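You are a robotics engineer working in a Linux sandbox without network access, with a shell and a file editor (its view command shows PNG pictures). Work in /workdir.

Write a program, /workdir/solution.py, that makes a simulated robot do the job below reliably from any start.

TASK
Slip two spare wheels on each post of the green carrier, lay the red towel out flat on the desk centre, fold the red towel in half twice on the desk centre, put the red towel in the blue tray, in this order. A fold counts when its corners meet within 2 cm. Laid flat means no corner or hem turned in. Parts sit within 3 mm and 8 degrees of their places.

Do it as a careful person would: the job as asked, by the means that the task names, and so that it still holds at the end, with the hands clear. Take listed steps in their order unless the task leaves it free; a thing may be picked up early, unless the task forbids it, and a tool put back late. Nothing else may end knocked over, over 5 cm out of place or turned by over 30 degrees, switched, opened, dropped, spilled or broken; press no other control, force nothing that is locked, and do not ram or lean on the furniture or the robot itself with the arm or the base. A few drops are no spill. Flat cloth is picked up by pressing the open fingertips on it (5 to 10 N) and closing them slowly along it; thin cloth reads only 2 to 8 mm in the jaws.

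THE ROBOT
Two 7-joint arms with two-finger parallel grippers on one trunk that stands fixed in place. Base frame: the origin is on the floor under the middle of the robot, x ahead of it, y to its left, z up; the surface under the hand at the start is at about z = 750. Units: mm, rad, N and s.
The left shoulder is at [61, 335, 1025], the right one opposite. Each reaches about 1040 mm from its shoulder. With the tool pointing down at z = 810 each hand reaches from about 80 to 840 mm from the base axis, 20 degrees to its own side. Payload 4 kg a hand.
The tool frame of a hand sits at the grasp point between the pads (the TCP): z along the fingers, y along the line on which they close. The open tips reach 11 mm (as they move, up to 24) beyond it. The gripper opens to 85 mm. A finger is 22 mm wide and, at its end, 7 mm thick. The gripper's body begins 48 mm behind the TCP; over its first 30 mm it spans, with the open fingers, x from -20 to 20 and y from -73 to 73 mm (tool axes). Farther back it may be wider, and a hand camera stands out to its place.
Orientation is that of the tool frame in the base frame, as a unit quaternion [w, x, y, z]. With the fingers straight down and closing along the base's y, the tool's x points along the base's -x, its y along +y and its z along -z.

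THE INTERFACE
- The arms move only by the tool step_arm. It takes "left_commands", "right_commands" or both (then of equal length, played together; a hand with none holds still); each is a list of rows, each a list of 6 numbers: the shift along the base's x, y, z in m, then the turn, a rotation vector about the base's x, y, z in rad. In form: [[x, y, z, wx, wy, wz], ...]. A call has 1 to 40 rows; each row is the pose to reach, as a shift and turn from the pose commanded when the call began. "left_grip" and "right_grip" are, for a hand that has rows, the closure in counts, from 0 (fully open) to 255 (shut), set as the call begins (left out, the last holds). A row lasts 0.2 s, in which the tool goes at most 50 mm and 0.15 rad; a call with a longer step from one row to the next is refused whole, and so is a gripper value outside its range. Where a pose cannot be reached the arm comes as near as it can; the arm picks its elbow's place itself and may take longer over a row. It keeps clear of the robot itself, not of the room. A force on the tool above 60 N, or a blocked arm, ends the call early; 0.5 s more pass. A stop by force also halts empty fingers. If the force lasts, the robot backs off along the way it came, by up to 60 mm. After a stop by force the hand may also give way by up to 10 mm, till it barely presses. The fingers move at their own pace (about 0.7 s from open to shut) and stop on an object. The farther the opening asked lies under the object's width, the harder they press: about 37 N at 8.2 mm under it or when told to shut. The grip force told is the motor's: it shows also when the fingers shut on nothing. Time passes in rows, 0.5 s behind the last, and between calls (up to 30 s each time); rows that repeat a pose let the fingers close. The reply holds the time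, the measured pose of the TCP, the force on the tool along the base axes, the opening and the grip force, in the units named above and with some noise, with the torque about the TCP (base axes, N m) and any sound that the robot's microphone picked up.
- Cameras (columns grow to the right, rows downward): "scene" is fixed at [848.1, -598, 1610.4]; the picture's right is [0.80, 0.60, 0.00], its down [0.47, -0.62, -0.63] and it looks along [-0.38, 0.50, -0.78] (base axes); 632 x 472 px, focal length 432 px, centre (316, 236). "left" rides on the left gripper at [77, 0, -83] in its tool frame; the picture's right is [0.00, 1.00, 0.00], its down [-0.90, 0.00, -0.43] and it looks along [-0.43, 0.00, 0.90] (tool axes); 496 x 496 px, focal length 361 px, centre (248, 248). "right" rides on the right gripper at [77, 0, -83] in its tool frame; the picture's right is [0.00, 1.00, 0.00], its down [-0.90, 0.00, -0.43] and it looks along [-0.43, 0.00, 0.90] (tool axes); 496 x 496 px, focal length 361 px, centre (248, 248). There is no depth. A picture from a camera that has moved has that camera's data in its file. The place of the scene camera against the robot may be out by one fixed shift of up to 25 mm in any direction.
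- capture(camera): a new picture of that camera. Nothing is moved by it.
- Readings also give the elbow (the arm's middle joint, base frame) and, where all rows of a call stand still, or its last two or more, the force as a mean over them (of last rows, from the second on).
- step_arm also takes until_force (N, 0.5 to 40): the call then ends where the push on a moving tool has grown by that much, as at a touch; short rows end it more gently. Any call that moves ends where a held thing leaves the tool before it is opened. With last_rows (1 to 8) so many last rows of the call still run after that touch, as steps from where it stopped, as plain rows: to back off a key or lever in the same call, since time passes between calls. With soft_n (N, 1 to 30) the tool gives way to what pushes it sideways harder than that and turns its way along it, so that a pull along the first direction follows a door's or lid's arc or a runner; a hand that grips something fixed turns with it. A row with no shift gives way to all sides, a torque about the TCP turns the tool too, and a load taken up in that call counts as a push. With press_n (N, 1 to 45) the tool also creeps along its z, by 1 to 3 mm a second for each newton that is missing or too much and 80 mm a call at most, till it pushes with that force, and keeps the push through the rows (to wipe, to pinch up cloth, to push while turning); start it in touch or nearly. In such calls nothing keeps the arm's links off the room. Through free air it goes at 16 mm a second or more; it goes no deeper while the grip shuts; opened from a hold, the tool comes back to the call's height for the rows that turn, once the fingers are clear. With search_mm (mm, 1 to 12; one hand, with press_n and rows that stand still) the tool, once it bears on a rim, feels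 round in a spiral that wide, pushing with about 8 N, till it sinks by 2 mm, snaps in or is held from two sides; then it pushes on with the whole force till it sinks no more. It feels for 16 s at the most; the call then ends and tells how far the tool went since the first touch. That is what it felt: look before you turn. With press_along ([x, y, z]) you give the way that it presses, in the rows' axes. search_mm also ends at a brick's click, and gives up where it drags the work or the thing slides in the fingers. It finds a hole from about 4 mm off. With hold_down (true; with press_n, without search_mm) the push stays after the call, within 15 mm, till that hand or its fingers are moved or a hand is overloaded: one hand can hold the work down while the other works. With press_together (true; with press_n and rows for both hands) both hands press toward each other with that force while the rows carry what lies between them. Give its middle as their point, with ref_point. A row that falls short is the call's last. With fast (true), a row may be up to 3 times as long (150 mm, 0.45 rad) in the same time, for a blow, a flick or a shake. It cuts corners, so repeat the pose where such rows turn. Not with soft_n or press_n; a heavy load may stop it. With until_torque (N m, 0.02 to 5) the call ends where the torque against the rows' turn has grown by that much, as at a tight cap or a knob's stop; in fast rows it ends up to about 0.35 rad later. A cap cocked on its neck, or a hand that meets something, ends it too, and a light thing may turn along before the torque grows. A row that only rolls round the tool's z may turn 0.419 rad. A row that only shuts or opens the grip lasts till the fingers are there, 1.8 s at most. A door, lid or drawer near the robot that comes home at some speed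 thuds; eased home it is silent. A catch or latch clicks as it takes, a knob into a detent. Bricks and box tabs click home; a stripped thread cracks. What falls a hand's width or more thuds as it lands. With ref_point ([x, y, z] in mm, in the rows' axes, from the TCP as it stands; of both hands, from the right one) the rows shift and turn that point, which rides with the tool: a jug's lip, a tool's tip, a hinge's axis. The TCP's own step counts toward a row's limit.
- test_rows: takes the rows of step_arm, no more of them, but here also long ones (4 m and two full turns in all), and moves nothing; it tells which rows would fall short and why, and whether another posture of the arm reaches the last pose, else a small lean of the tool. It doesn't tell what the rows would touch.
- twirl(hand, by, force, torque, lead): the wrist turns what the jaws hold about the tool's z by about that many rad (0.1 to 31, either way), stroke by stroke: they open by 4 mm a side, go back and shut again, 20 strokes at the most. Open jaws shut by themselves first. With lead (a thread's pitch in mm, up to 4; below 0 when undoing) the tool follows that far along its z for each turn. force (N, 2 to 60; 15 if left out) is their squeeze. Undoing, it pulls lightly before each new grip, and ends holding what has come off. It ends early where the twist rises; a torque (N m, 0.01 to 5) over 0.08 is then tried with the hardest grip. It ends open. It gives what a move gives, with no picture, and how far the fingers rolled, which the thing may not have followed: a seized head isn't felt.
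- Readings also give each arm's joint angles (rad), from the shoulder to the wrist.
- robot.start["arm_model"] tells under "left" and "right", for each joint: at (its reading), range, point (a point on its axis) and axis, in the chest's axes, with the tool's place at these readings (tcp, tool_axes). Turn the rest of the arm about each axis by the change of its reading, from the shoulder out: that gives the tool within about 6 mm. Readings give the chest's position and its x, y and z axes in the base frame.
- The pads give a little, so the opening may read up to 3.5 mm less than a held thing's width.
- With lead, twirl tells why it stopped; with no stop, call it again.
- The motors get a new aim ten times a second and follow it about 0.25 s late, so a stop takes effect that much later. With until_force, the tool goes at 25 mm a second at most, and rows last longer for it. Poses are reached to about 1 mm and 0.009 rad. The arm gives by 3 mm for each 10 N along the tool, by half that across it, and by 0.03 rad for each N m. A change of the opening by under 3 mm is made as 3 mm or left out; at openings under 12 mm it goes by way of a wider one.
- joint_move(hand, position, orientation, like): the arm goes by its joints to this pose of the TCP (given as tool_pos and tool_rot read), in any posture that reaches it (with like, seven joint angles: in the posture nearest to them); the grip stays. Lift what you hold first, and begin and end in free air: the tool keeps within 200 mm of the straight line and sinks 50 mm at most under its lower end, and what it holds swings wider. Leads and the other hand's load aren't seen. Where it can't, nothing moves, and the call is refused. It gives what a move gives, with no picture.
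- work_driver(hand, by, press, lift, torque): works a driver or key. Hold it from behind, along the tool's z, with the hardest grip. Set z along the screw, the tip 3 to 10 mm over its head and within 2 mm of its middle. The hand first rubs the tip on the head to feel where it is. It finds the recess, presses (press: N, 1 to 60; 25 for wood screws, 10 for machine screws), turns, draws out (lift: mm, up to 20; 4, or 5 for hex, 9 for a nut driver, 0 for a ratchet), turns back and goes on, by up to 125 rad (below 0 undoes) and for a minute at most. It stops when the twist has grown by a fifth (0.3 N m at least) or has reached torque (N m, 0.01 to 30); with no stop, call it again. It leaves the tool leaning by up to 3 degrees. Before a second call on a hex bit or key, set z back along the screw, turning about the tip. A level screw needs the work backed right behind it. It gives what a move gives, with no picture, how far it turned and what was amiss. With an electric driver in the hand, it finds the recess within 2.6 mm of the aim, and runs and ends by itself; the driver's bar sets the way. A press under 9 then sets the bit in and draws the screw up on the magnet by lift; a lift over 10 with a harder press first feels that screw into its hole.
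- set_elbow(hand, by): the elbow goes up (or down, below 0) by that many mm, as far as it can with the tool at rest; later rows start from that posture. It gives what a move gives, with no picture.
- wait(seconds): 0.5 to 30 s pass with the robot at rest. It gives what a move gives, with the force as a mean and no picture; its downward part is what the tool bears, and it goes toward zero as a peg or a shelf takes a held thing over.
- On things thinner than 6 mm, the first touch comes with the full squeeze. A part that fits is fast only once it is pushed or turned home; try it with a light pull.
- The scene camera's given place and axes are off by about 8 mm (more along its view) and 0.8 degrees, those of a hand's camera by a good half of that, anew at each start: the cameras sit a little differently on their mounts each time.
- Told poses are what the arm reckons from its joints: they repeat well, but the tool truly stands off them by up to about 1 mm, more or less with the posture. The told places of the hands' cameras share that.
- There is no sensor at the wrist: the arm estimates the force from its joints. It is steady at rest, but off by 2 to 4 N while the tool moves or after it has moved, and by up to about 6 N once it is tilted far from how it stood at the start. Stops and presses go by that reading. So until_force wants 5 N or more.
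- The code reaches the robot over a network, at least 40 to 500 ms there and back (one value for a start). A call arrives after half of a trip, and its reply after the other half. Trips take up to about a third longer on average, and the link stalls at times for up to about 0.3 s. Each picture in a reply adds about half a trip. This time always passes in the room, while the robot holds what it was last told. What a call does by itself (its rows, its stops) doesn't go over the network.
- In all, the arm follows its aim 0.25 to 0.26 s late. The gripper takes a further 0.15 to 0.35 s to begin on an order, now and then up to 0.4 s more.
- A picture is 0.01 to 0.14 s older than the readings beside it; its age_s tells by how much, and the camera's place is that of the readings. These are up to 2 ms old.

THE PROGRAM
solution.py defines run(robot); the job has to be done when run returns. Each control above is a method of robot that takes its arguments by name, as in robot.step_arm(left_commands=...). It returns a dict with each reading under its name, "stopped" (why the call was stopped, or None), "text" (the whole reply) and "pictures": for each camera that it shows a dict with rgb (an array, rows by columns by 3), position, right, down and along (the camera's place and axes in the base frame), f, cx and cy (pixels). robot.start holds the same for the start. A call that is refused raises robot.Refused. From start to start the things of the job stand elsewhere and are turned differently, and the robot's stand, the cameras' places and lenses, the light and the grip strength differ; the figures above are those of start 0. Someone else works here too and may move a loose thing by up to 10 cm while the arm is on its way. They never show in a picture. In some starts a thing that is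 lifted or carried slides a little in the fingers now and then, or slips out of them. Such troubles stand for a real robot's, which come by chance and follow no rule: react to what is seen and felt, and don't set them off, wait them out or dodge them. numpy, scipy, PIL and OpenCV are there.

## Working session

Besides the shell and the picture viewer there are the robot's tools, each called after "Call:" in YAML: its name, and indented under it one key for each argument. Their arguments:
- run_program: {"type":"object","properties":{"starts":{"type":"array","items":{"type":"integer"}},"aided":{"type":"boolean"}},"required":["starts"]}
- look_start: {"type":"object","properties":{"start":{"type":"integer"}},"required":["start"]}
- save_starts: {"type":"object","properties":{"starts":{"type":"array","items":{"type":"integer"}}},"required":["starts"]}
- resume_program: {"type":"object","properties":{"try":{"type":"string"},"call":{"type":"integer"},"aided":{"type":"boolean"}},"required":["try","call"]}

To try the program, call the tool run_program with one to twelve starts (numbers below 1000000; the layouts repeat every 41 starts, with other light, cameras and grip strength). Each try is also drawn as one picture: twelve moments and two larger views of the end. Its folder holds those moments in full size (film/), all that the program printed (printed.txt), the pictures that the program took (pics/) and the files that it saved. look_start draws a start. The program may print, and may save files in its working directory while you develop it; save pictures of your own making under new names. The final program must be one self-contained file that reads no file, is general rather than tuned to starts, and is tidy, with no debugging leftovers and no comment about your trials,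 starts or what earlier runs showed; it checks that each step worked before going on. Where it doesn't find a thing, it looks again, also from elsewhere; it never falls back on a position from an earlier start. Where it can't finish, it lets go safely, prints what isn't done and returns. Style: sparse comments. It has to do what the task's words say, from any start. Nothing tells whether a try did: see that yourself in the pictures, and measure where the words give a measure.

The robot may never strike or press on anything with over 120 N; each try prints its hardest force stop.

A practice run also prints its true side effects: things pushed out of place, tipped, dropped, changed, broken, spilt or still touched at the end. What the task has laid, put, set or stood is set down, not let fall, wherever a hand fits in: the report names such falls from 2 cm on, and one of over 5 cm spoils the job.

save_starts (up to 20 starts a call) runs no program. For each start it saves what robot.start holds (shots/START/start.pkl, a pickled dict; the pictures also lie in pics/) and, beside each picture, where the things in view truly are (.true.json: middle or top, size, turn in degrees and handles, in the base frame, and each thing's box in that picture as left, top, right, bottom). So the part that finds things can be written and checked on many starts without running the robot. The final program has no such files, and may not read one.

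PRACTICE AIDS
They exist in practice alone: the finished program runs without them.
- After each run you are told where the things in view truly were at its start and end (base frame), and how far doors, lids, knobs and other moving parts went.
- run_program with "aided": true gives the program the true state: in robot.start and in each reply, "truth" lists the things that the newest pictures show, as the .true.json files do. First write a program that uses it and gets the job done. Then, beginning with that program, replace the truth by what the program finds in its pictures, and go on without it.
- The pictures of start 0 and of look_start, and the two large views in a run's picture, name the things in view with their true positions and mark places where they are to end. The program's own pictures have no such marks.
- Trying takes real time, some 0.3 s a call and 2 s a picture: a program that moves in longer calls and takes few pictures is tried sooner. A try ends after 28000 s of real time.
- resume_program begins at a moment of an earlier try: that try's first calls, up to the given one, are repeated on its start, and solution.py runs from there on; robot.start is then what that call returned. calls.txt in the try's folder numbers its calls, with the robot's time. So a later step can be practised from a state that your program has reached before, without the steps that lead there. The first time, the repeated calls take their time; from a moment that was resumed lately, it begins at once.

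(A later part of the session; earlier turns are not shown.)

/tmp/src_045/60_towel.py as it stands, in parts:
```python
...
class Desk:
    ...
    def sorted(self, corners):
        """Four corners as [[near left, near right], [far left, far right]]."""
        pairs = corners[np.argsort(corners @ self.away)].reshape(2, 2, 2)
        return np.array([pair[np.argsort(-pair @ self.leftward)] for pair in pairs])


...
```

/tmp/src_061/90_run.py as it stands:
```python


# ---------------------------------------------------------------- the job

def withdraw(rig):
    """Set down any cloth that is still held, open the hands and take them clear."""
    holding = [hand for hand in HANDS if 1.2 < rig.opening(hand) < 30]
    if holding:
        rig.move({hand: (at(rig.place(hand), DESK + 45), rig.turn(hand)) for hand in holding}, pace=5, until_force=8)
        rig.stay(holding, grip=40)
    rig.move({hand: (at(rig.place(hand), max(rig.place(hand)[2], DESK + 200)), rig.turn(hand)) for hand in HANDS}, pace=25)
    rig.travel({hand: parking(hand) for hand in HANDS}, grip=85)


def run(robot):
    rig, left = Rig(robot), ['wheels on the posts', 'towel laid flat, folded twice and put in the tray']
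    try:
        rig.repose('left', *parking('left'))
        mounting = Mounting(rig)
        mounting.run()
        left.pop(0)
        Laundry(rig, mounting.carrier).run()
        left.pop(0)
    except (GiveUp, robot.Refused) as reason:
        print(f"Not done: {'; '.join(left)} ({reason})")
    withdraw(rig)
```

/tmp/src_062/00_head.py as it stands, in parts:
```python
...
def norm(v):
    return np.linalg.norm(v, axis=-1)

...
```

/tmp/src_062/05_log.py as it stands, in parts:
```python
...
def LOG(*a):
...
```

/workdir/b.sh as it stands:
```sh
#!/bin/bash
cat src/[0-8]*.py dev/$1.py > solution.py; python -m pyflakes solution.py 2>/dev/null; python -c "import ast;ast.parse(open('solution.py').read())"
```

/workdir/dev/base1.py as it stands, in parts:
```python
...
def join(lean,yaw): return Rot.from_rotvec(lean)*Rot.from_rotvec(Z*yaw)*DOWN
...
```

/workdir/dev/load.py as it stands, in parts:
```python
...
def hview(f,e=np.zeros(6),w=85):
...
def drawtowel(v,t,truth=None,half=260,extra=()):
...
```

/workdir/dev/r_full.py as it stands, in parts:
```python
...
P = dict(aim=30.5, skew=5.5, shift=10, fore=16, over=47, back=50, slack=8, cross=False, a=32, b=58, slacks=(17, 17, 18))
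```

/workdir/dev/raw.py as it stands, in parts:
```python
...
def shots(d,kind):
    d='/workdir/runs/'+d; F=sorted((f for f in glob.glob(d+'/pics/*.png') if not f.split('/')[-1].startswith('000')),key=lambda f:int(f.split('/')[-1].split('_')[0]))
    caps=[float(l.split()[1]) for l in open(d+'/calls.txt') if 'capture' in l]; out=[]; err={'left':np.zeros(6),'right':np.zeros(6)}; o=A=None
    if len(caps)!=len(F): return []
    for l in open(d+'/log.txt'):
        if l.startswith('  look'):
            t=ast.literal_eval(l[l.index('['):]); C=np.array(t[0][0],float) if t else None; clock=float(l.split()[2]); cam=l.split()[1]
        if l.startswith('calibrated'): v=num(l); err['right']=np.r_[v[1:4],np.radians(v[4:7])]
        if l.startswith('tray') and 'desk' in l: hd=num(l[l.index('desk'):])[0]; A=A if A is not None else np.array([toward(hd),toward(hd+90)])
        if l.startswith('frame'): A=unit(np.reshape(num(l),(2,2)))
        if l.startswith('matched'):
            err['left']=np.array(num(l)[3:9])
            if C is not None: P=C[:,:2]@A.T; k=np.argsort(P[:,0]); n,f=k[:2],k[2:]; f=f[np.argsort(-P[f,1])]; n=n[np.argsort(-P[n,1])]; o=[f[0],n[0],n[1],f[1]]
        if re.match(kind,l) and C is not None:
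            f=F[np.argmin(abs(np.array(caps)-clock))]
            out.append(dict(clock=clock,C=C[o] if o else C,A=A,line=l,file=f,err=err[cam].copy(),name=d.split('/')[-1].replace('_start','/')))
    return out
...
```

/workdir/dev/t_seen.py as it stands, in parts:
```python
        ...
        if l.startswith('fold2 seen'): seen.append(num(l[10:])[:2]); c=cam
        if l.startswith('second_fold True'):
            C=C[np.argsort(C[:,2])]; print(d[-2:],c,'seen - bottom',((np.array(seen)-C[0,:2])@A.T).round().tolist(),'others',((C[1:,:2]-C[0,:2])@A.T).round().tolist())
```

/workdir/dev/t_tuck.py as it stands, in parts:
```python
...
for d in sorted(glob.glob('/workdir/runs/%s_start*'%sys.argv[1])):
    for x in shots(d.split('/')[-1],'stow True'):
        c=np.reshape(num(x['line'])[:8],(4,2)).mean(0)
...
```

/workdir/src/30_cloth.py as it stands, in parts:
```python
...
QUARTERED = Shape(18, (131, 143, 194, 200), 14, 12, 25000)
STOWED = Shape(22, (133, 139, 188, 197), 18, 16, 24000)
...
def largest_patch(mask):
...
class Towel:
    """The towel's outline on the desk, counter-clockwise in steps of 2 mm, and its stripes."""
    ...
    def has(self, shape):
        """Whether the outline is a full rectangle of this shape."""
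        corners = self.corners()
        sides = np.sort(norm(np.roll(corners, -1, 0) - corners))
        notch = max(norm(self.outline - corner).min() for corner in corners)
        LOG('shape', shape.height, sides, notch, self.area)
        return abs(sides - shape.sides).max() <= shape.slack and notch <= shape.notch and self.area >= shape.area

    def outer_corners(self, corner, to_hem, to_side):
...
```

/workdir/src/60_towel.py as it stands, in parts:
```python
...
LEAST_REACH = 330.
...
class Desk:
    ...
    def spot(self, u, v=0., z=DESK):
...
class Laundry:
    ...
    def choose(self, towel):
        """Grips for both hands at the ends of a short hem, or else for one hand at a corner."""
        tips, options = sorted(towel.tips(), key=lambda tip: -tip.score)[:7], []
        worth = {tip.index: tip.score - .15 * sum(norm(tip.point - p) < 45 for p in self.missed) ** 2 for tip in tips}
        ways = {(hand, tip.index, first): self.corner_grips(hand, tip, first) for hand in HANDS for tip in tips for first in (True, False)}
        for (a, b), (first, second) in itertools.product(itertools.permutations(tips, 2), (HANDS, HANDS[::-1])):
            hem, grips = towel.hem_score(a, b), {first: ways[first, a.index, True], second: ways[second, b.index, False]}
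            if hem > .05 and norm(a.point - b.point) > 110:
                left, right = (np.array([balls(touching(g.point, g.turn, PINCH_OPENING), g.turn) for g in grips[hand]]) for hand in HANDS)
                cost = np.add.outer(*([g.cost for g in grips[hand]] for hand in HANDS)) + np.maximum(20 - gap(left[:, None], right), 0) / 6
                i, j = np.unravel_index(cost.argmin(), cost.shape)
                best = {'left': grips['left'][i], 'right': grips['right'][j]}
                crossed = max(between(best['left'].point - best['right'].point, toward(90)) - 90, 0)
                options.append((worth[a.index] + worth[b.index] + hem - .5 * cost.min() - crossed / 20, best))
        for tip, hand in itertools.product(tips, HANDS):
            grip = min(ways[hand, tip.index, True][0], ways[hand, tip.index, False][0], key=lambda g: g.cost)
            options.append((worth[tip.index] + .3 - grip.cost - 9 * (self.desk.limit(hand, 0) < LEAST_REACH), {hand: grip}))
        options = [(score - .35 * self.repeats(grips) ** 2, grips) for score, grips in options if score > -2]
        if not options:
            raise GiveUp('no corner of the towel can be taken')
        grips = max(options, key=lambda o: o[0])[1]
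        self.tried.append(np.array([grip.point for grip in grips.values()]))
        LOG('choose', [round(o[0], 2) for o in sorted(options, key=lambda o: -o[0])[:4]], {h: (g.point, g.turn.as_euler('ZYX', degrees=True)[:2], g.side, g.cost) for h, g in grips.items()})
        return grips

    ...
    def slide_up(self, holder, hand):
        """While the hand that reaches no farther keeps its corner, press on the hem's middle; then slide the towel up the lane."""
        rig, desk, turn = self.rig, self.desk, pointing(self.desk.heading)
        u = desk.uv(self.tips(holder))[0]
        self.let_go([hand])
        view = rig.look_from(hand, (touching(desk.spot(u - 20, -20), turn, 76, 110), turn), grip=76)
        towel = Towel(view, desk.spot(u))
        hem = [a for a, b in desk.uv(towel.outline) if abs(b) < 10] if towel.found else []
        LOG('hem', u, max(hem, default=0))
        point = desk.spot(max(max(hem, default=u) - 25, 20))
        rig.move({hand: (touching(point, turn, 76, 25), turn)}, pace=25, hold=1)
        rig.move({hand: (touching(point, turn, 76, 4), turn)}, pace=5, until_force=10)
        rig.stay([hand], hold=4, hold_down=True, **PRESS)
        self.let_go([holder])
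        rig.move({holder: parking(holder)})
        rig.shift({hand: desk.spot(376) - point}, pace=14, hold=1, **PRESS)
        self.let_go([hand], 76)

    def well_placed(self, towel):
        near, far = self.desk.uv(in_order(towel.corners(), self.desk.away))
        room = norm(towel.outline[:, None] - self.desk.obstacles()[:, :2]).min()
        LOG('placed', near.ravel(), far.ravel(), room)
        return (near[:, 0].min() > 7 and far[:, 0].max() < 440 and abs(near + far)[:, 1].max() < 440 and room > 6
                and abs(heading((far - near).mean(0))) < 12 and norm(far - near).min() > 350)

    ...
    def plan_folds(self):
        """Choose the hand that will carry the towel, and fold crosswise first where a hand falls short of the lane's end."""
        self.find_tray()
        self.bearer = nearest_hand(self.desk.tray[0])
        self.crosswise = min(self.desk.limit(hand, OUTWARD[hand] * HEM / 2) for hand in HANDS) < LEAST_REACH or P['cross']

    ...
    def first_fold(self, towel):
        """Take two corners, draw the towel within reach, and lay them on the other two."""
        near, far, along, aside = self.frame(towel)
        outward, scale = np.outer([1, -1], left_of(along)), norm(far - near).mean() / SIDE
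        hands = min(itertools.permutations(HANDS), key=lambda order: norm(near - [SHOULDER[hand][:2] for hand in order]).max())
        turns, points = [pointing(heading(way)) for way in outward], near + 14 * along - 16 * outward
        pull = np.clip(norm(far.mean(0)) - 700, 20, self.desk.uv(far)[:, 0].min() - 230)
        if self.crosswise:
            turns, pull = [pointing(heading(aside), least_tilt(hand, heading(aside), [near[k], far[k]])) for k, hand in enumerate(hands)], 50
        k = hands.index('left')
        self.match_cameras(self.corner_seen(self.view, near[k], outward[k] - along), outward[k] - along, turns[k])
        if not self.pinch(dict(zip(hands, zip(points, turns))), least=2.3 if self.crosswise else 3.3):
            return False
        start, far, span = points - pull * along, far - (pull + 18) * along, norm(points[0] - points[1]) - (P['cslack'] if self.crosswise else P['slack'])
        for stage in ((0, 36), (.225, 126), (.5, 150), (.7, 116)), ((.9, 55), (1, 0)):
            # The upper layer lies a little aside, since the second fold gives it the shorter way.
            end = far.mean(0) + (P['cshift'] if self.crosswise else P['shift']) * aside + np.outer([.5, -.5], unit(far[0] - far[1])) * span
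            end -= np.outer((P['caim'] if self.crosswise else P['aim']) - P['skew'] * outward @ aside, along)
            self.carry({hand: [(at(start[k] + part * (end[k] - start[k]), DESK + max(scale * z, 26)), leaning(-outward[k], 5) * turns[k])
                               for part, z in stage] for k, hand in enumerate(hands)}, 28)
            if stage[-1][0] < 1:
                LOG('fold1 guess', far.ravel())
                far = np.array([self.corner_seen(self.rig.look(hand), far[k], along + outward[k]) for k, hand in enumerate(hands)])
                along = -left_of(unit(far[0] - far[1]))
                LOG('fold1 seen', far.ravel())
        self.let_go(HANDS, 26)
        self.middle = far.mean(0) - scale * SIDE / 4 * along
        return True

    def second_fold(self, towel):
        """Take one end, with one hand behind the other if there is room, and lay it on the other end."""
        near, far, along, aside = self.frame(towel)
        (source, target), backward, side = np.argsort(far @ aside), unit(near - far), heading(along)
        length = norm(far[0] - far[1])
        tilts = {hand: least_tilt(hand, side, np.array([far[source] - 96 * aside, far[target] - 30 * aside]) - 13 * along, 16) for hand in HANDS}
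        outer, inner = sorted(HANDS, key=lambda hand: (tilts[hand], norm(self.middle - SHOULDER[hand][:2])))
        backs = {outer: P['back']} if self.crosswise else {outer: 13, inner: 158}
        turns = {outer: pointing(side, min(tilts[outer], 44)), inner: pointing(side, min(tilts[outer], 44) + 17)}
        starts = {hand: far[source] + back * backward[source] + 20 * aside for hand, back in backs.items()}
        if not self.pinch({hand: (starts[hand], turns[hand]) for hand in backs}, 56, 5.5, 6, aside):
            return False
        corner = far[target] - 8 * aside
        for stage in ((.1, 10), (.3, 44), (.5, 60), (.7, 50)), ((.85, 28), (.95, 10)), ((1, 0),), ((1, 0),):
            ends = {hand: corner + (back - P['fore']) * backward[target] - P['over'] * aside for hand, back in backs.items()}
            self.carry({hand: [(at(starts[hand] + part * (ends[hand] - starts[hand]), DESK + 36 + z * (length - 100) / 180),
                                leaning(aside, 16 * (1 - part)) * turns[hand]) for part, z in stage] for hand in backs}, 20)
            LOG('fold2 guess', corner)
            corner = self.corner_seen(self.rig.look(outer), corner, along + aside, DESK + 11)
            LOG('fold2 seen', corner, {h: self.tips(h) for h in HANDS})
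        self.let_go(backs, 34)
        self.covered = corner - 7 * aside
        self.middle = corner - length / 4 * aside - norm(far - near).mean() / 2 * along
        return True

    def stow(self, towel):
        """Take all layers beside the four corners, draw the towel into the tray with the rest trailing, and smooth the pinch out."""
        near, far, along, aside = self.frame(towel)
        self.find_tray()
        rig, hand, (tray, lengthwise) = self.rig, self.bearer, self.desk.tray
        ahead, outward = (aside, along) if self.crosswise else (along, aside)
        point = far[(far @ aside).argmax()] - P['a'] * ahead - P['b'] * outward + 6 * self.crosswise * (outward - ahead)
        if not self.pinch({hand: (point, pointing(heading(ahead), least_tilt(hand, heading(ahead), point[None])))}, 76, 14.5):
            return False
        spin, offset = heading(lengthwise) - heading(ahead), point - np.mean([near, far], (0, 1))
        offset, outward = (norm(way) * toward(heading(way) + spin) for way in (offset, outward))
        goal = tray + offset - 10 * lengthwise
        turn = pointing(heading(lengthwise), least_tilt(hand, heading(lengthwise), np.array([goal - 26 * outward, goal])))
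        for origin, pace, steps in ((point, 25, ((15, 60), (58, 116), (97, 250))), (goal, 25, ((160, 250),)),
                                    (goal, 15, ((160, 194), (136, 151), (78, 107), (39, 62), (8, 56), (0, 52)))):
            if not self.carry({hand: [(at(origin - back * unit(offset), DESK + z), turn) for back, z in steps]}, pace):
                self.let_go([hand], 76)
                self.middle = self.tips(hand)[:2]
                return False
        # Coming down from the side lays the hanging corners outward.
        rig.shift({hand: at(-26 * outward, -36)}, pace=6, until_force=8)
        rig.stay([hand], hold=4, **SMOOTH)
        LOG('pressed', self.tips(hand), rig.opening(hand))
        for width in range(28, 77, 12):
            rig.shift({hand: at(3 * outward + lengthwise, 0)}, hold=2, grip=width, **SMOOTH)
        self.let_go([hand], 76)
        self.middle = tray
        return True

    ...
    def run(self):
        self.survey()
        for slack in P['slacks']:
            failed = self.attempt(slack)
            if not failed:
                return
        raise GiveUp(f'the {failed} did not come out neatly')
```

View /tmp/a.png

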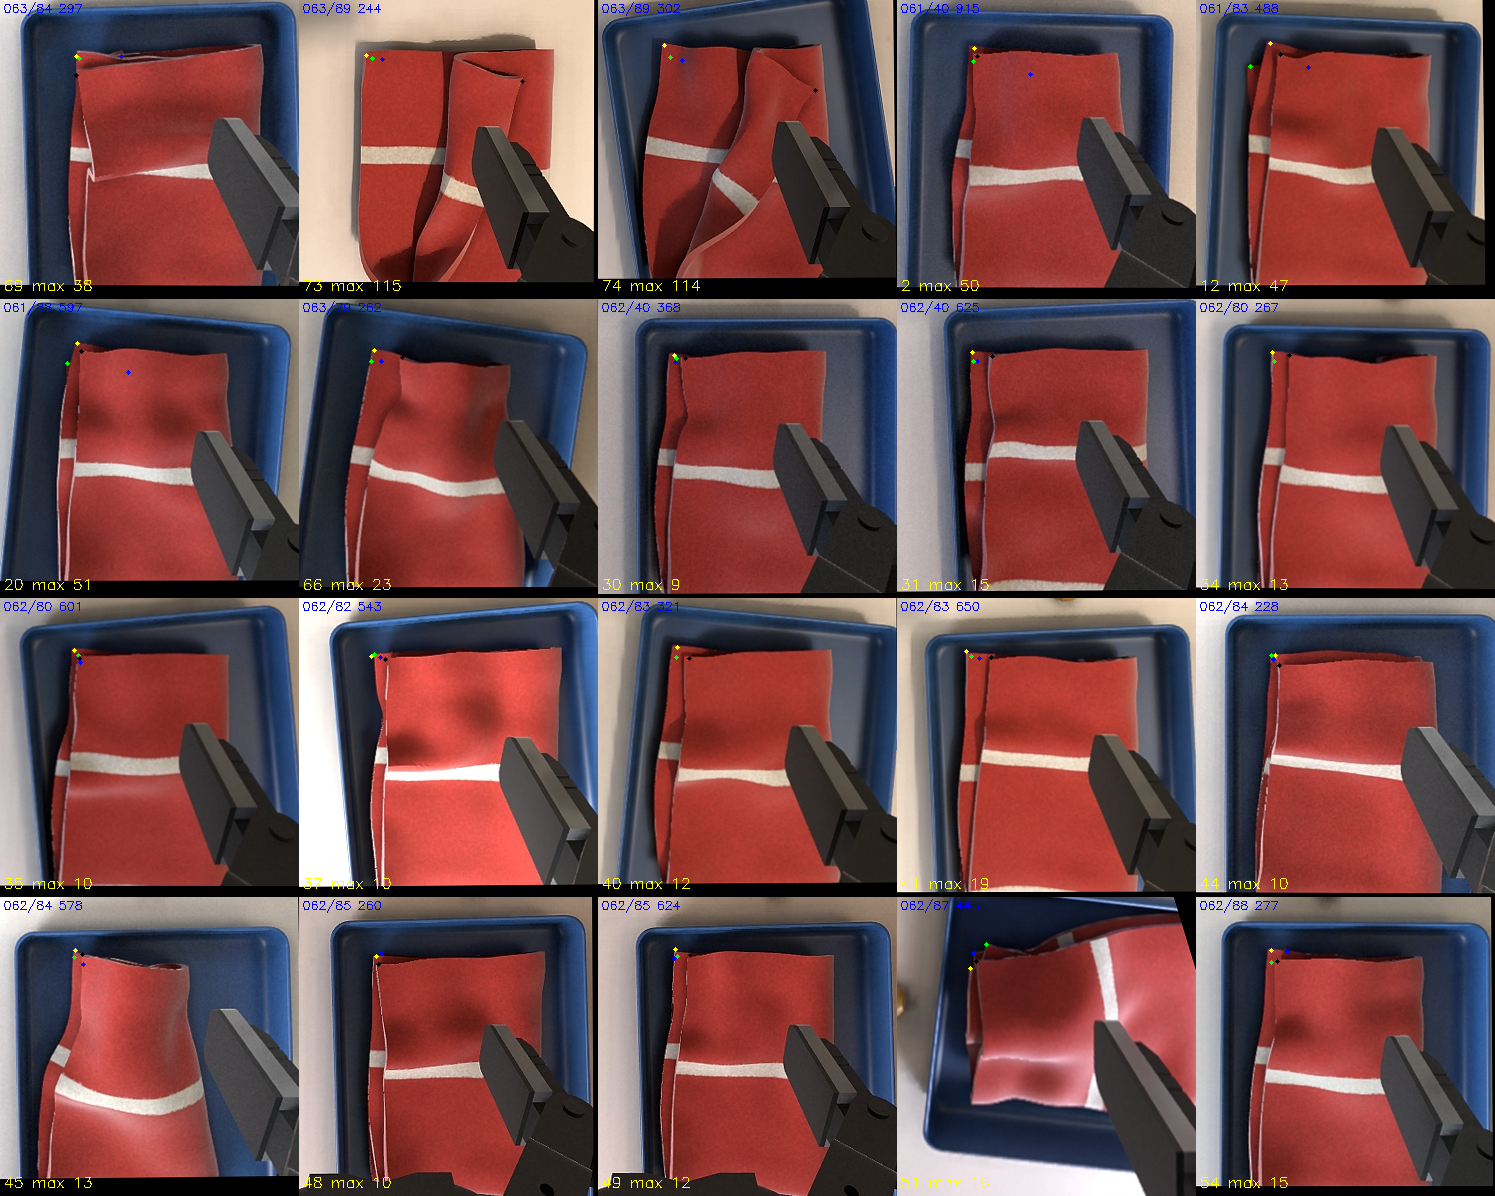

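```bash
cd /workdir/dev; cat > t_sm3.py <<'E'
from raw import *
import pickle
S=[]
for d in sorted(os.listdir('/workdir/runs')):
    if d[:3] in ('061','062','063'):
        for kind in ('second_fold True','stow True'):
            try: L=shots(d,kind)
            except Exception as e: L=[]
            for s in L:
                s['kind']=kind[:4]; C=s['C'][:,:2]; s['max']=norm(C[:,None]-C).max(); S.append(s)
ims=[]
for i,s in enumerate(S):
    v=hview(s['file'],s['err']); t=Towel(v,np.median(s['C'][:,:2],0),770)
    ps=[cv2.minAreaRect(o)[1] for o in cv2.findContours(t.stripes,cv2.RETR_EXTERNAL,cv2.CHAIN_APPROX_NONE)[0]]
    print(i,s['name'],s['kind'],int(s['clock']),round(s['max']),sorted(round(max(p)) for p in ps),'HAS' if t.has(QUARTERED if s['kind']=='seco' else STOWED) else '')
    im=drawtowel(v,t,None,125); cv2.putText(im,str(i),(3,12),0,.5,(255,255,0),1); ims.append(im)
pickle.dump(ims,open('/tmp/ims.pkl','wb'))
E
python t_sm3.py; rm -f log.txt
```

```text
0 061/40 seco 580 20 [13, 129] HAS
1 061/40 seco 849 14 [12, 127] HAS
2 061/40 stow 912 51 [11, 127] HAS
3 061/79 seco 866 17 [13, 128] HAS
4 061/79 stow 926 15 [13, 131] HAS
5 061/80 seco 430 19 [13, 124, 129] HAS
6 061/80 seco 674 22 [144] HAS
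7 061/82 seco 319 15 [128] HAS
8 061/82 seco 523 17 [14, 94, 130] 
9 061/82 stow 582 17 [12, 114, 130] HAS
10 061/83 seco 415 25 [13, 124] HAS
11 061/83 seco 856 22 [13, 120, 131] HAS
12 061/83 seco 1368 19 [125, 141] HAS
13 061/83 stow 485 47 [142] HAS
14 061/83 stow 1444 16 [13, 124, 125] HAS
15 061/84 seco 498 21 [12, 133] HAS
16 061/84 seco 743 17 [13, 119, 130] 
17 061/85 seco 318 16 [140] HAS
18 061/85 stow 377 10 [138] HAS
19 061/86 seco 382 17 [139] HAS
20 061/86 stow 447 13 [139] HAS
21 061/88 seco 519 19 [11, 127] HAS
22 061/88 stow 594 51 [14, 123] HAS
23 061/89 seco 389 18 [12, 130] HAS
24 061/89 stow 448 18 [142] HAS
25 061/90 seco 461 18 [13, 120, 130] HAS
26 061/90 seco 818 17 [12, 115, 130] HAS
27 061/90 stow 888 17 [13, 107, 132] HAS
28 062/128 seco 345 18 [136] 
29 062/128 stow 411 25 [133] HAS
30 062/149 seco 433 84 [143] 
31 062/40 seco 305 15 [12, 125] HAS
32 062/40 seco 561 13 [12, 15, 129] HAS
33 062/40 stow 365 9 [127] HAS
34 062/40 stow 621 15 [16, 128] 
35 062/80 seco 206 15 [139] HAS
36 062/80 seco 534 15 [13, 103, 126] HAS
37 062/80 stow 264 13 [130] HAS
38 062/80 stow 598 10 [77, 131] HAS
39 062/82 seco 485 11 [14, 131] HAS
40 062/82 stow 540 11 [6, 133] HAS
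41 062/83 seco 238 11 [13, 131] HAS
42 062/83 seco 578 22 [13, 122, 126] HAS
43 062/83 stow 316 12 [133] HAS
44 062/83 stow 646 20 [14, 111, 121] HAS
45 062/84 seco 165 15 [130] HAS
46 062/84 seco 519 15 [13, 129] HAS
47 062/84 stow 225 11 [89, 125] HAS
48 062/84 stow 575 13 [108] 
49 062/85 seco 202 12 [12, 129] HAS
50 062/85 seco 567 15 [13, 130] HAS
51 062/85 stow 257 10 [137] HAS
52 062/85 stow 621 12 [131] HAS
53 062/87 seco 376 12 [132] HAS
54 062/87 stow 440 16 [134] HAS
55 062/88 seco 207 12 [130] HAS
56 062/88 seco 555 14 [12, 128] HAS
57 062/88 stow 274 16 [127] HAS
58 062/88 stow 620 9 [129] HAS
59 062/90 seco 276 19 [13, 127] HAS
60 062/90 stow 343 16 [13, 126] HAS
61 063/108 seco 478 39 [12, 134] 
62 063/149 seco 525 18 [134] HAS
63 063/149 stow 588 18 [124] HAS
64 063/5 seco 452 18 [132] 
65 063/5 stow 510 16 [139] HAS
66 063/67 seco 554 24 [6, 138] HAS
67 063/67 stow 611 30 [138] 
68 063/79 seco 201 23 [12, 128] HAS
69 063/79 stow 259 24 [127] 
70 063/84 seco 237 13 [12, 132] HAS
71 063/84 seco 525 20 [13, 127] 
72 063/84 stow 294 39 [14, 101] HAS
73 063/84 stow 585 14 [13, 106, 123] HAS
74 063/86 seco 229 13 [13, 129] HAS
75 063/86 stow 291 13 [127] HAS
76 063/89 seco 240 116 [37, 44, 60] 
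77 063/89 stow 299 114 [55, 77] HAS
```

```bash
cd /workdir; cat src/50_wheels.py; cat src/20_parts.py
```

```text
# ---------------------------------------------------------------- wheels onto the posts

WHEEL_OPENING = 64.
HAND_BOXES = np.array([[[-11, 30, -22], [11, 41, 19]], [[-20, 30, -48], [20, 68, -22]], [[-38, 0, -120], [100, 73, -48]]])


class Mounting:
    hand = 'right'

    def __init__(self, rig):
        self.rig, self.carrier, self.middle, self.source = rig, None, None, None

    def locate(self):
        """Find the carrier, and calibrate the camera on the things round it."""
        rig = self.rig
        pictures = rig.robot.start['pictures']
        views = (View(pictures[camera]) for camera in ('right', 'scene', 'left') if camera in pictures)
        sweep = (rig.look_from(self.hand, viewpoint(self.hand, at(SHOULDER[self.hand][:2] + 520 * toward(a), DESK), 480, a))
                 for a in (0, -35, -70, 25))
        for view in itertools.chain(views, sweep):
            self.carrier = spot_carrier(view)
            if self.carrier:
                break
        else:
            raise GiveUp('the carrier was not found')
        near = [w.top for w in spot_wheels(view) if norm(w.top - self.carrier.top) < 280]
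        self.middle = at(np.mean([self.carrier.top, *near], 0), DESK + 12)
        rig.repose(self.hand, *viewpoint(self.hand, self.middle, 380, bearing(self.hand, self.middle)))
        rig.calibrate(self.hand, self.middle)

    def overviews(self):
        away = bearing(self.hand, self.middle)
        for distance, aside in ((380, 0), (480, 0), (420, 160), (420, -160)):
            target = self.middle + at(aside * toward(away + 90) + (distance - 380) * -.5 * toward(away), 0)
            yield self.rig.look_from(self.hand, viewpoint(self.hand, target, distance, away))

    def loose_wheels(self, view):
        wheels = [w.refined([view]) for w in spot_wheels(view)]
        return [w for w in wheels if w and abs(w.top[2] - DESK - 30) < 22 and w.has_bore(view)
                and all(norm((w.top - self.carrier.on_post(post, 24))[:2]) > 20 for post in (0, 1))]

    def see_carrier(self):
        """Measure the carrier and count its wheels from above, wherever it stands now."""
        known = self.carrier
        for distance, aside in ((250, 0), (250, 25), (400, 0), (250, 0), (260, -25), (480, 0), (250, 0), (230, 15)):
            target = known.top + aside * known.across
            view = self.rig.look_from(self.hand, viewpoint(self.hand, target, distance, bearing(self.hand, target), 8, 17))
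            spotted = spot_carrier(view, known)
            guesses = [known, spotted] if spotted else [known]
            if spotted and norm(spotted.top - known.top) > 12:
                guesses.reverse()
            found = next((c for guess in guesses for c in [guess.counted(view).refined([view])] if c), None)
            LOG('carrier', found and (found.load, found.top, found.axis, heading(found.along)), spotted and spotted.top)
            if found and distance < 300 and norm(found.top - target) < 40:
                self.carrier = found
                return
            known = found or spotted or known
        raise GiveUp('the carrier could not be seen clearly')

    def lean(self):
        """How far the fingers must tilt for the hand to reach both posts."""
        def reach(tilt):
            return max(stretch(self.hand, top, swing(UP, self.carrier.axis) * pointing(bearing(self.hand, top), tilt))
                       for top in (self.carrier.on_post(post, 100) for post in (0, 1)))
        return next((tilt for tilt in range(0, 30, 3) if reach(tilt) < FAR - 15), 30)

    def grasp(self, wheel, others):
        """The pose for taking a wheel that leaves most room beside the fingers, and that room."""
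        carrier, lean, away = self.carrier, self.lean(), bearing(self.hand, wheel.top)
        things = [w.circle(TYRE) for w in others] + [carrier.on_post(p, h)[None] for p in (0, 1) for h in range(0, 61, 6)]
        things += [carrier.upper_wheel(p).circle(TYRE) - d * UP for p in np.flatnonzero(carrier.load) for d in (0, 12, 24)]
        things += [np.linspace(a, b, 20) for a, b in itertools.combinations(carrier.corners()[::2], 2)]
        things, options = np.concatenate(things), []
        for side in range(-90, 91, 10):
            turn = swing(UP, wheel.axis) * pointing(away + side, lean)
            place = wheel.top - wheel.axis * (10 - 8 * np.sin(np.radians(lean))) - turn.apply(12 * UP)
            local = turn.inv().apply(things - place)
            local[:, 1] = abs(local[:, 1])
            room = norm(np.maximum(np.maximum(HAND_BOXES[:, :1] - local, local - HAND_BOXES[:, 1:]), 0)).min()
            reach = stretch(self.hand, place, turn)
            options.append((min(room, 9) - abs(side) / 60 - max(reach - FAR, NEAR - reach, 0) / 5, place, turn))
        return max(options, key=lambda o: o[0])

    def pick(self):
        """Take a loose wheel. Returns it in the tool's frame, or None."""
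        rig, hand = self.rig, self.hand
        wheels = next((found for view in self.overviews() for found in [self.loose_wheels(view)] if found), None)
        if not wheels:
            raise GiveUp('no loose wheel was found')
        wheel = max(wheels, key=lambda w: self.grasp(w, [o for o in wheels if o is not w])[0] - norm(w.top - self.carrier.top) / 100)
        others = [Wheel(at(w.top, DESK + 31), w.axis) for w in wheels if w is not wheel]
        first = rig.look_from(hand, viewpoint(hand, wheel.top, 210, bearing(hand, wheel.top)), grip=WHEEL_OPENING)
        wheel = next((w for w in self.loose_wheels(first) if norm((w.top - wheel.top)[:2]) < 15), None)
        if not wheel:
            return None
        _, place, turn = self.grasp(wheel, others)
        rig.settle({hand: (place + 62 * wheel.axis, turn)})
        second = rig.look(hand)
        seen = wheel.refined([second])
        if not seen or norm(seen.top - wheel.top) > 7:
            return None
        wheel = seen.refined([first, second]) or seen
        _, place, turn = self.grasp(wheel, others)
        rig.settle({hand: (place + 30 * wheel.axis, turn)}, pace=20)
        seen = wheel.refined([rig.look(hand)])
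        LOG('wheel', wheel.top, wheel.tilt, seen and (seen.top - wheel.top), 'lean', self.lean())
        if seen and norm(seen.top - wheel.top) < 4 and not rig.move({hand: (place, turn)}, pace=5, until_force=12):
            rig.stay([hand], grip=0)
            LOG('grip', rig.opening(hand))
            if 44 < rig.opening(hand) < 53:
                held = Wheel(rig.turn(hand).inv().apply(wheel.top - rig.place(hand)), rig.turn(hand).inv().apply(wheel.axis))
                self.source = rig.pose(hand)
                rig.shift({hand: 15 * wheel.axis}, pace=8)
                rig.shift({hand: 85 * UP}, pace=25)
                return held
            rig.stay([hand], grip=WHEEL_OPENING)
        rig.shift({hand: 70 * wheel.axis}, pace=20)
        return None

    def in_hand(self, held, view):
        """How the wheel sits in the fingers now, or None if it is gone."""
        place, turn = self.rig.pose(self.hand)
        if self.rig.opening(self.hand) < 20:
            return None
        guess = Wheel(place + turn.apply(held.top), turn.apply(held.axis))
        for wheel in [guess] + [w for w in spot_wheels(view, guess.top[2]) if norm(w.top - guess.top) < 35]:
            seen = wheel.refined([view])
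            if seen:
                return Wheel(turn.inv().apply(seen.top - place), turn.inv().apply(seen.axis))
        return None

    def over_post(self, held, height):
        """The pose that has the held wheel's upper face on the post's axis at this height."""
        top = self.carrier.on_post(np.argmin(self.carrier.load), height + LIP)
        turn = pointing(bearing(self.hand, top), self.lean())
        turn = swing(turn.apply(held.axis), self.carrier.axis) * turn
        return top - turn.apply(held.top), turn

    def line_up(self, held):
        """Bring the wheel just over the post. Returns how it is held, or None if it was lost."""
        rig, hand = self.rig, self.hand
        for _ in range(4):
            self.see_carrier()
            for gap in (25, 7, 7):
                if rig.opening(hand) < 20:
                    return None
                rig.settle({hand: self.over_post(held, POST_HIGH + WHEEL_HIGH + gap)}, within=.5, pace=25 if gap > 10 else 8)
                view, before = rig.look(hand), held
                held = self.in_hand(held, view)
                LOG('held', gap, held and (held.top, held.axis, held.top - before.top))
                if not held:
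                    return None
                if not self.carrier.stands(view):
                    LOG('carrier moved')
                    break
                if gap < 10 and norm(held.top - before.top) < 1 and between(held.axis, before.axis) < 2:
                    return held
            rig.shift({hand: 25 * UP})
        return held

    def slip_on(self, held):
        """Lower the wheel along the post and let go. Returns False if it did not find the post."""
        rig, hand, axis = self.rig, self.hand, self.carrier.axis
        seat, turn = self.over_post(held, WHEEL_HIGH * (min(self.carrier.load) + 1))
        start = rig.place(hand)
        rig.move({hand: (seat - 3 * axis, turn)}, pace=5, until_force=9)
        LOG('down', (rig.place(hand) - seat) @ axis, rig.state['right_ft_force'], rig.state['stopped'])
        if (rig.place(hand) - seat) @ axis > 3:
            rig.stay([hand], press_n=10, search_mm=4, press_along=(-axis).tolist(), hold=3)
            LOG('search', (rig.place(hand) - seat) @ axis, rig.state['text'][-300:])
        if (start - rig.place(hand)) @ axis < 20 and rig.opening(hand) > 20:
            rig.shift({hand: 30 * axis}, pace=10)
            return False
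        if (rig.place(hand) - seat) @ axis > 3:
            rig.move({hand: (rig.place(hand) - ((rig.place(hand) - seat) @ axis + 3) * axis, turn)}, pace=5, until_force=14, soft_n=5)
        rig.stay([hand], grip=WHEEL_OPENING)
        rig.shift({hand: 85 * axis}, pace=15)
        return True

    def put_back(self):
        """Set a wheel that is still in the hand down where it was taken."""
        rig, hand = self.rig, self.hand
        if 20 < rig.opening(hand) < 56:
            place, turn = self.source
            rig.follow({hand: [(at(rig.place(hand), DESK + 170), rig.turn(hand)), (at(place, DESK + 170), turn), (place + 45 * UP, turn)]}, pace=25)
            rig.move({hand: (place - 3 * UP, turn)}, pace=5, until_force=8)
            rig.stay([hand], grip=WHEEL_OPENING)
            rig.shift({hand: 85 * UP}, pace=15)
        rig.stay([hand], grip=WHEEL_OPENING)

    def mount(self, held):
        for _ in range(4):
            held = self.line_up(held)
            if not held or self.slip_on(held):
                return

    def run(self):
        self.locate()
        for _ in range(14):
            self.see_carrier()
            if self.carrier.load == (2, 2):
                return
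            held = self.pick()
            if held:
                try:
                    self.mount(held)
                finally:
                    self.put_back()
        raise GiveUp('not all four wheels are on the posts')


# ---------------------------------------------------------------- wheels and carrier

RIM, TYRE, WHEEL_HIGH = 15.9, 25., 24.
PLATE = np.array([143.5, 59.5, 4.5])
POST_OUT, POST_HIGH, POST, BALL = 40., 57., 4.15, 52.8
LIP = 1.
GLOW = .5


def find_edges(image, pixels, outward, span):
    """Where the image falls most steeply along each outward line, with the levels on both sides."""
    steps = np.arange(-span - 2, span + 2.01, .5)
    profile = sample(image, pixels[:, None] + steps[:, None] * outward[:, None])
    fall = -ndimage.gaussian_filter1d(profile, 1.5, axis=1, order=1, mode='nearest')
    k, n = fall[:, 4:-4].argmax(1) + 4, np.arange(len(pixels))
    a, b, c = fall[n, k - 1], fall[n, k], fall[n, k + 1]
    shift = steps[k] + .25 * np.clip((a - c) / np.minimum(a - 2 * b + c, -1e-9), -1, 1)
    return pixels + shift[:, None] * outward, profile[n, k - 4], profile[n, k + 4]


class Wheel:
    """The middle of a wheel's upper face and its axis."""

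    def __init__(self, top, axis=UP):
        self.top, self.axis = np.array(top, float), unit(axis)

    @property
    def middle(self):
        return self.top - self.axis * WHEEL_HIGH / 2

    @property
    def tilt(self):
        return between(self.axis, UP)

    def circle(self, radius, n=72):
        angle = np.linspace(0, 2 * np.pi, n, endpoint=False)
        return self.top + swing(UP, self.axis).apply(radius * np.stack([np.cos(angle), np.sin(angle), 0 * angle], 1))

    def rim_pixels(self, view, span):
        guess = view.project(self.circle(RIM))
        outward = unit(guess - view.project(self.top))
        found, bright, dark = find_edges(view.rgb[..., 1], guess, outward, max(2., view.size_of(span, self.top)))
        good = view.inside(found) & (bright > 1.6 * dark + 8)
        return found[good] if good.mean() > .5 else found[:0]

    def rim_misses(self, view, pixels):
        rays = view.rays(pixels)
        hits = view.place + rays * ((self.top - view.place) @ self.axis / (rays @ self.axis))[:, None]
        return (norm(hits - self.top) - RIM) * view.size_of(1, self.top) - GLOW

    def has_bore(self, view):
        level = [sample(view.rgb[..., 1], view.project(self.circle(radius))) for radius in (1.5, 11.)]
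        return np.percentile(level[0], 25) < .75 * np.median(level[1])

    def moved(self, x):
        return Wheel(self.top + x[:3], self.axis + at(x[3:], 0) / 30)

    def refined(self, views, spans=(4., 2., 1.)):
        """The wheel near this one that the views show, or None."""
        wheel = self
        for span in spans:
            edges = [(v, e) for v in views for e in [wheel.rim_pixels(v, span)] if len(e)]
            if not edges:
                return None
            fit = least_squares(lambda x: np.concatenate([wheel.moved(x).rim_misses(v, e) for v, e in edges] + [x / 20]),
                                np.zeros(5), loss='soft_l1', f_scale=.3)
            wheel = wheel.moved(fit.x)
        return wheel if (abs(fit.fun) < .8).sum() > 40 * len(edges) else None


def spot_wheels(view, level=DESK + 30):
    """Rough places of the white discs with a black ring round them."""
    white = cv2.GaussianBlur(view.rgb[..., 1], (0, 0), .8)
    found = []
    for threshold in (110, 80, 140, 60, 45, 33):
        for outline in cv2.findContours((white > threshold).astype(np.uint8), cv2.RETR_LIST, cv2.CHAIN_APPROX_NONE)[0]:
            if not 20 < len(outline) < 700:
                continue
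            pixel, sizes, _ = cv2.fitEllipse(outline)
            if not np.isfinite(sizes).all() or not .93 < cv2.contourArea(outline) / (np.pi / 4 * np.prod(sizes) + 1e-6) < 1.05:
                continue
            wheel = Wheel(view.on_level(pixel, level))
            if not .72 < max(sizes) / view.size_of(2 * RIM, wheel.top) < 1.4 or any(norm(w.top - wheel.top) < 15 for w in found):
                continue
            outline = outline[:, 0] - np.array(pixel)
            rim = np.median([sample(view.rgb[..., c], pixel + .7 * outline) for c in range(3)], 1)
            tyre = np.percentile(sample(white, pixel + 1.25 * outline), 85)
            if rim[1] > 1.8 * tyre + 8 and rim.min() > .55 * rim.max():
                found.append(wheel)
    return found


def greenness(view):
    """Green over red and blue: as a share of the brightness, and plainly."""
    red, green, blue = cv2.split(cv2.GaussianBlur(view.rgb.astype(np.float32), (0, 0), .6))
    return (green - np.maximum(red, blue)) / (green + 15), green - red


class Carrier:
    """The middle of the plate's upper face, its turn, and the wheels on each post."""

    def __init__(self, top, turn, load=(0, 0)):
        self.top, self.turn, self.load = np.array(top, float), turn, tuple(load)
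        self.along, self.across, self.axis = turn.as_matrix().T

    def on_post(self, post, height):
        return self.top + self.along * POST_OUT * (2 * post - 1) + self.axis * height

    def upper_wheel(self, post):
        return Wheel(self.on_post(post, self.load[post] * WHEEL_HIGH + LIP), self.axis)

    def corners(self):
        return self.top + self.turn.apply(np.array(list(itertools.product((-.5, .5), (-.5, .5), (0, -1)))) * PLATE)

    def moved(self, x):
        return Carrier(self.top + x[:3], Rot.from_rotvec(x[3:] / 50) * self.turn, self.load)

    def plate_pixels(self, view, green, span):
        corners = view.project(self.corners())
        ring = cv2.convexHull(corners.astype(np.float32), returnPoints=False)[:, 0]
        edges = []
        for i, j in zip(ring, np.roll(ring, -1)):
            if i // 2 != j // 2:
                guess = corners[i] + np.linspace(.05, .95, 24)[:, None] * (corners[j] - corners[i])
                outward = np.tile(-left_of(unit(corners[j] - corners[i])), (len(guess), 1))
                found = find_edges(green[1], guess, outward, max(2., view.size_of(span, self.top)))[0]
                good = view.inside(found) & (sample(green[0], found - 3 * outward) > .08) & (sample(green[0], found + 3 * outward) < .03)
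                for post in np.flatnonzero(self.load):
                    wheel = self.upper_wheel(post)
                    for rim in (wheel.top, wheel.middle, self.on_post(post, 0)):
                        good &= norm(found - view.project(rim)) > view.size_of(TYRE + 2, rim)
                edges += [(i, j, *p) for p in found[good]]
        return np.array(edges).reshape(-1, 4)

    def plate_misses(self, view, edges):
        corners = view.project(self.corners())
        a, b = corners[edges[:, 0].astype(int)], corners[edges[:, 1].astype(int)]
        return cross2(unit(b - a), edges[:, 2:] - a)

    def tip_circle(self, view, post):
        ball = self.on_post(post, BALL)
        middle = view.project(ball)
        return middle, view.size_of(POST, ball), toward(heading(middle - view.project(self.on_post(post, 0))) + np.linspace(-105, 105, 21))

    def tip_pixels(self, view, green, post, span):
        middle, radius, outward = self.tip_circle(view, post)
        found = find_edges(-green[1], middle + radius * outward, outward, max(1.5, radius * min(span, 2) / POST))[0]
        return found[view.inside(found) & (sample(green[0], found + 3 * outward) > .08)]

    def tip_misses(self, view, post, pixels):
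        middle, radius, _ = self.tip_circle(view, post)
        return norm(pixels - middle) - radius

    def tip_contrast(self, view, green, post):
        middle, radius, outward = self.tip_circle(view, post)
        return (sample(green[0], middle + 1.35 * radius * outward) - sample(green[0], middle + .65 * radius * outward)).mean()

    def leaned(self, views, greens):
        """This carrier with the lean that puts the tips of its bare posts where the views show them."""
        leans = [Carrier(self.top, Rot.from_rotvec([a, b, 0]) * swing(self.axis, UP) * self.turn, self.load)
                 for a in np.arange(-.16, .17, .02) for b in np.arange(-.16, .17, .02)]
        return max(leans, key=lambda c: sum(c.tip_contrast(v, g, p) for v, g in zip(views, greens) for p in (0, 1) if not c.load[p]))

    def evidence(self, views, greens, span, posts):
        """Functions that tell, in pixels, how far a carrier is from the edges seen near this one's."""
        terms = []
        for view, green in zip(views, greens):
            terms.append(partial(Carrier.plate_misses, view=view, edges=self.plate_pixels(view, green, span)))
            for post in posts:
                if self.load[post]:
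                    terms.append(partial(Carrier.wheel_misses, view=view, post=post, pixels=self.upper_wheel(post).rim_pixels(view, span)))
                else:
                    terms.append(partial(Carrier.tip_misses, view=view, post=post, pixels=self.tip_pixels(view, green, post, span)))
        return terms

    def wheel_misses(self, view, post, pixels):
        return .6 * self.upper_wheel(post).rim_misses(view, pixels)

    def refined(self, views):
        """The carrier near this one that the views show, or None."""
        carrier, greens = self, [greenness(v) for v in views]
        for span, posts in ((9., ()), (4., ()), (5., (0, 1)), (2.5, (0, 1)), (1.2, (0, 1))):
            if span == 5. and not all(self.load):
                carrier = carrier.leaned(views, greens)
            terms, stiff = carrier.evidence(views, greens, span, posts), np.array([0, 0, 1, 5, 5, 0]) * (not posts) + .1
            fit = least_squares(lambda x: np.concatenate([t(carrier.moved(x)) for t in terms] + [x * stiff]),
                                np.zeros(6), loss='soft_l1', f_scale=span / 3)
            carrier = carrier.moved(fit.x)
        hits = np.array([(abs(t(carrier)) < 1.2).sum() for t in terms]).reshape(-1, 3).sum(0)
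        return carrier if hits[0] > 20 and hits[1:].min() > 10 and abs(carrier.top[2] - DESK - 12) < 9 else None

    def counted(self, view):
        """This carrier with as many wheels on each post as the view shows."""
        spotted, load = spot_wheels(view, DESK + 50), []
        for post in (0, 1):
            guesses = [w for w in spotted if norm((w.top - self.on_post(post, 36))[:2]) < 20]
            guesses += [Wheel(self.on_post(post, n * WHEEL_HIGH + LIP), self.axis) for n in (1, 2)]
            wheel = next((w for guess in guesses for w in [guess.refined([view])] if w), None)
            load.append(int(np.clip(round((wheel.top - self.top) @ self.axis / WHEEL_HIGH), 1, 2)) if wheel else 0)
        return Carrier(self.top, self.turn, load)

    def stands(self, view):
        """False if the view shows that the plate is no longer here."""
        edges = self.plate_pixels(view, greenness(view), 5.)
        misses = abs(self.plate_misses(view, edges)) / view.size_of(1, self.top)
        LOG('stands', len(misses), np.percentile(misses, [50, 75]) if len(misses) else None)
        return len(misses) > 8 and np.percentile(misses, 75) < 2


def spot_carrier(view, like=None):
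    """Rough place of the green plate, which wheels may partly hide."""
    mask = cv2.morphologyEx((greenness(view)[0] > .08).astype(np.uint8), cv2.MORPH_OPEN, np.ones((2, 2)))
    patches = [view.on_level(outline[:, 0], DESK + 11)[:, :2].astype(np.float32)
               for outline in cv2.findContours(mask, cv2.RETR_EXTERNAL, cv2.CHAIN_APPROX_NONE)[0] if len(outline) > 20]
    groups = [np.concatenate([p for p in patches if norm(p.mean(0) - q.mean(0)) < 140]) for q in patches]
    best = 30, None
    for points in patches + groups:
        middle, (a, b), angle = cv2.minAreaRect(points)
        miss, angle = abs(max(a, b) - PLATE[0]) + abs(min(a, b) - PLATE[1]), angle + 90 * (a < b)
        if like and toward(angle) @ like.along[:2] < 0:
            angle += 180
        if miss < best[0]:
            best = miss, Carrier(at(middle, DESK + 14), Rot.from_euler('z', angle, degrees=True))
    return best[1]
```

```bash
cd /workdir; cp -r src /tmp/src_063; python - <<'E'
import re
p='src/60_towel.py'; s=open(p).read()
def rep(a,b,n=1):
    global s
    assert s.count(a)==n,(a,s.count(a)); s=s.replace(a,b)
rep("desk.spot(376) - point","desk.spot(386) - point")
rep("near[:, 0].min() > 7 and far[:, 0].max() < 440","near[:, 0].min() > (0 if self.crosswise else 7) and far[:, 0].max() < 445")
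rep(" < LEAST_REACH or P['cross']"," < LEAST_REACH")
rep("""        start, far, span = points - pull * along, far - (pull + 18) * along, norm(points[0] - points[1]) - (P['cslack'] if self.crosswise else P['slack'])
""","""        slack, shift, short = (2, 11, 26) if self.crosswise else (10, 10.5, 30.5)
        start, far, span = points - pull * along, far - (pull + 18) * along, norm(points[0] - points[1]) - slack
""")
rep("(P['cshift'] if self.crosswise else P['shift']) * aside","shift * aside")
rep("(P['caim'] if self.crosswise else P['aim']) - P['skew'] * outward @ aside","short - 5.5 * outward @ aside")
rep("{outer: P['back']}","{outer: 50}")
rep("(back - P['fore'])","(back - 8)")
rep("P['over'] * aside","46.5 * aside")
rep("P['a'] * ahead - P['b'] * outward","27 * ahead - 58 * outward")
rep("for slack in P['slacks']:","for slack in (15, 16, 16, 17, 17, 18, 18, 19):")
open(p,'w').write(s)
p='src/30_cloth.py'; s=open(p).read()
rep('''        """Whether the outline is a full rectangle of this shape."""
''','''        """Whether the outline is a full rectangle of this shape, with an unbroken stripe across it."""
''')
rep("""        LOG('shape', shape.height, sides, notch, self.area)
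        return abs(sides - shape.sides).max() <= shape.slack and notch <= shape.notch and self.area >= shape.area
""","""        stripe = max(cv2.minAreaRect(largest_patch(self.stripes))[1]) if self.stripes.any() else 0
        LOG('shape', shape.height, sides, notch, self.area, stripe)
        return (abs(sides - shape.sides).max() <= shape.slack and notch <= shape.notch and self.area >= shape.area
                and stripe >= .84 * shape.sides[0])
""")
open(p,'w').write(s)
E
grep -n "P\[" src/*.py
cat > dev/t_sm4.py <<'E'
from raw import *
for d in sorted(os.listdir('/workdir/runs')):
    if d[:3] in ('061','062','063'):
        for kind,z in (('placed',753),('first_fold True',760),('second_fold True',768),('stow True',772)):
            try: L=shots(d,kind)
            except Exception as e: L=[]
            for s in L:
                v=hview(s['file'],s['err']); t=Towel(v,np.mean(s['C'][:,:2],0),z)
                if t.found: print(kind[:4],round(max(cv2.minAreaRect(largest_patch(t.stripes))[1])) if t.stripes.any() else 0)
E
cd dev; python t_sm4.py | sort -k1,1 -k2,2n | awk '{a[$1]=a[$1]" "$2} END{for(k in a) print k, a[k]}'; rm -f log.txt
```

```text
plac  266 268 269 269 270 270 270 270 270 270 270 270 270 270 270 270 270 270 271 271 271 271 271 271 271 271 271 271 271 271 271 271 271 271 272 272 272 272 272 272 272 272 272 272 272 272 272 272 272 272 272 273 273 273 273 273 273 273 273 273 273 273 273 274 274 274 274 274 275 275 275 275 275
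seco  60 125 126 127 127 127 128 128 128 128 128 128 128 129 129 129 130 130 130 130 130 131 131 131 131 131 131 131 131 132 132 133 134 134 134 134 136 138 141 141 142 142 143 144
firs  132 134 134 139 140 143 150 268 269 269 270 270 270 270 270 271 271 271 271 271 271 271 271 271 272 272 272 272 272 272 272 272 272 272 272 273 273 273 273 273 274 274 274 274 274 275 276 276 277 277 280
stow  76 100 108 120 122 123 123 124 125 125 126 126 126 126 127 127 128 130 130 131 131 131 132 132 133 134 135 137 137 137 139 139 141 142
```

```bash
cd /workdir; cp src/90_run.py dev/r_full.py; cat > dev/final.py <<'E'
import glob,re,ast
out=[]
for f in sorted(glob.glob('/workdir/src/*.py')):
    if '05_log' in f: continue
    out+=[l for l in open(f) if not re.match(r'\s*LOG(PIC)?\(',l)]
s=''.join(out); assert 'LOG' not in s; ast.parse(s)
open('/tmp/final.py','w').write(s.rstrip()+'\n')
print(len(out),'lines; longest',max(map(len,out)))
E
python dev/final.py; ./b.sh r_full; tail -5 solution.py
```

```text
1511 lines; longest 149
        Laundry(rig, mounting.carrier).run()
        left.pop(0)
    except (GiveUp, robot.Refused) as reason:
        print(f"Not done: {'; '.join(left)} ({reason})")
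    withdraw(rig)
```

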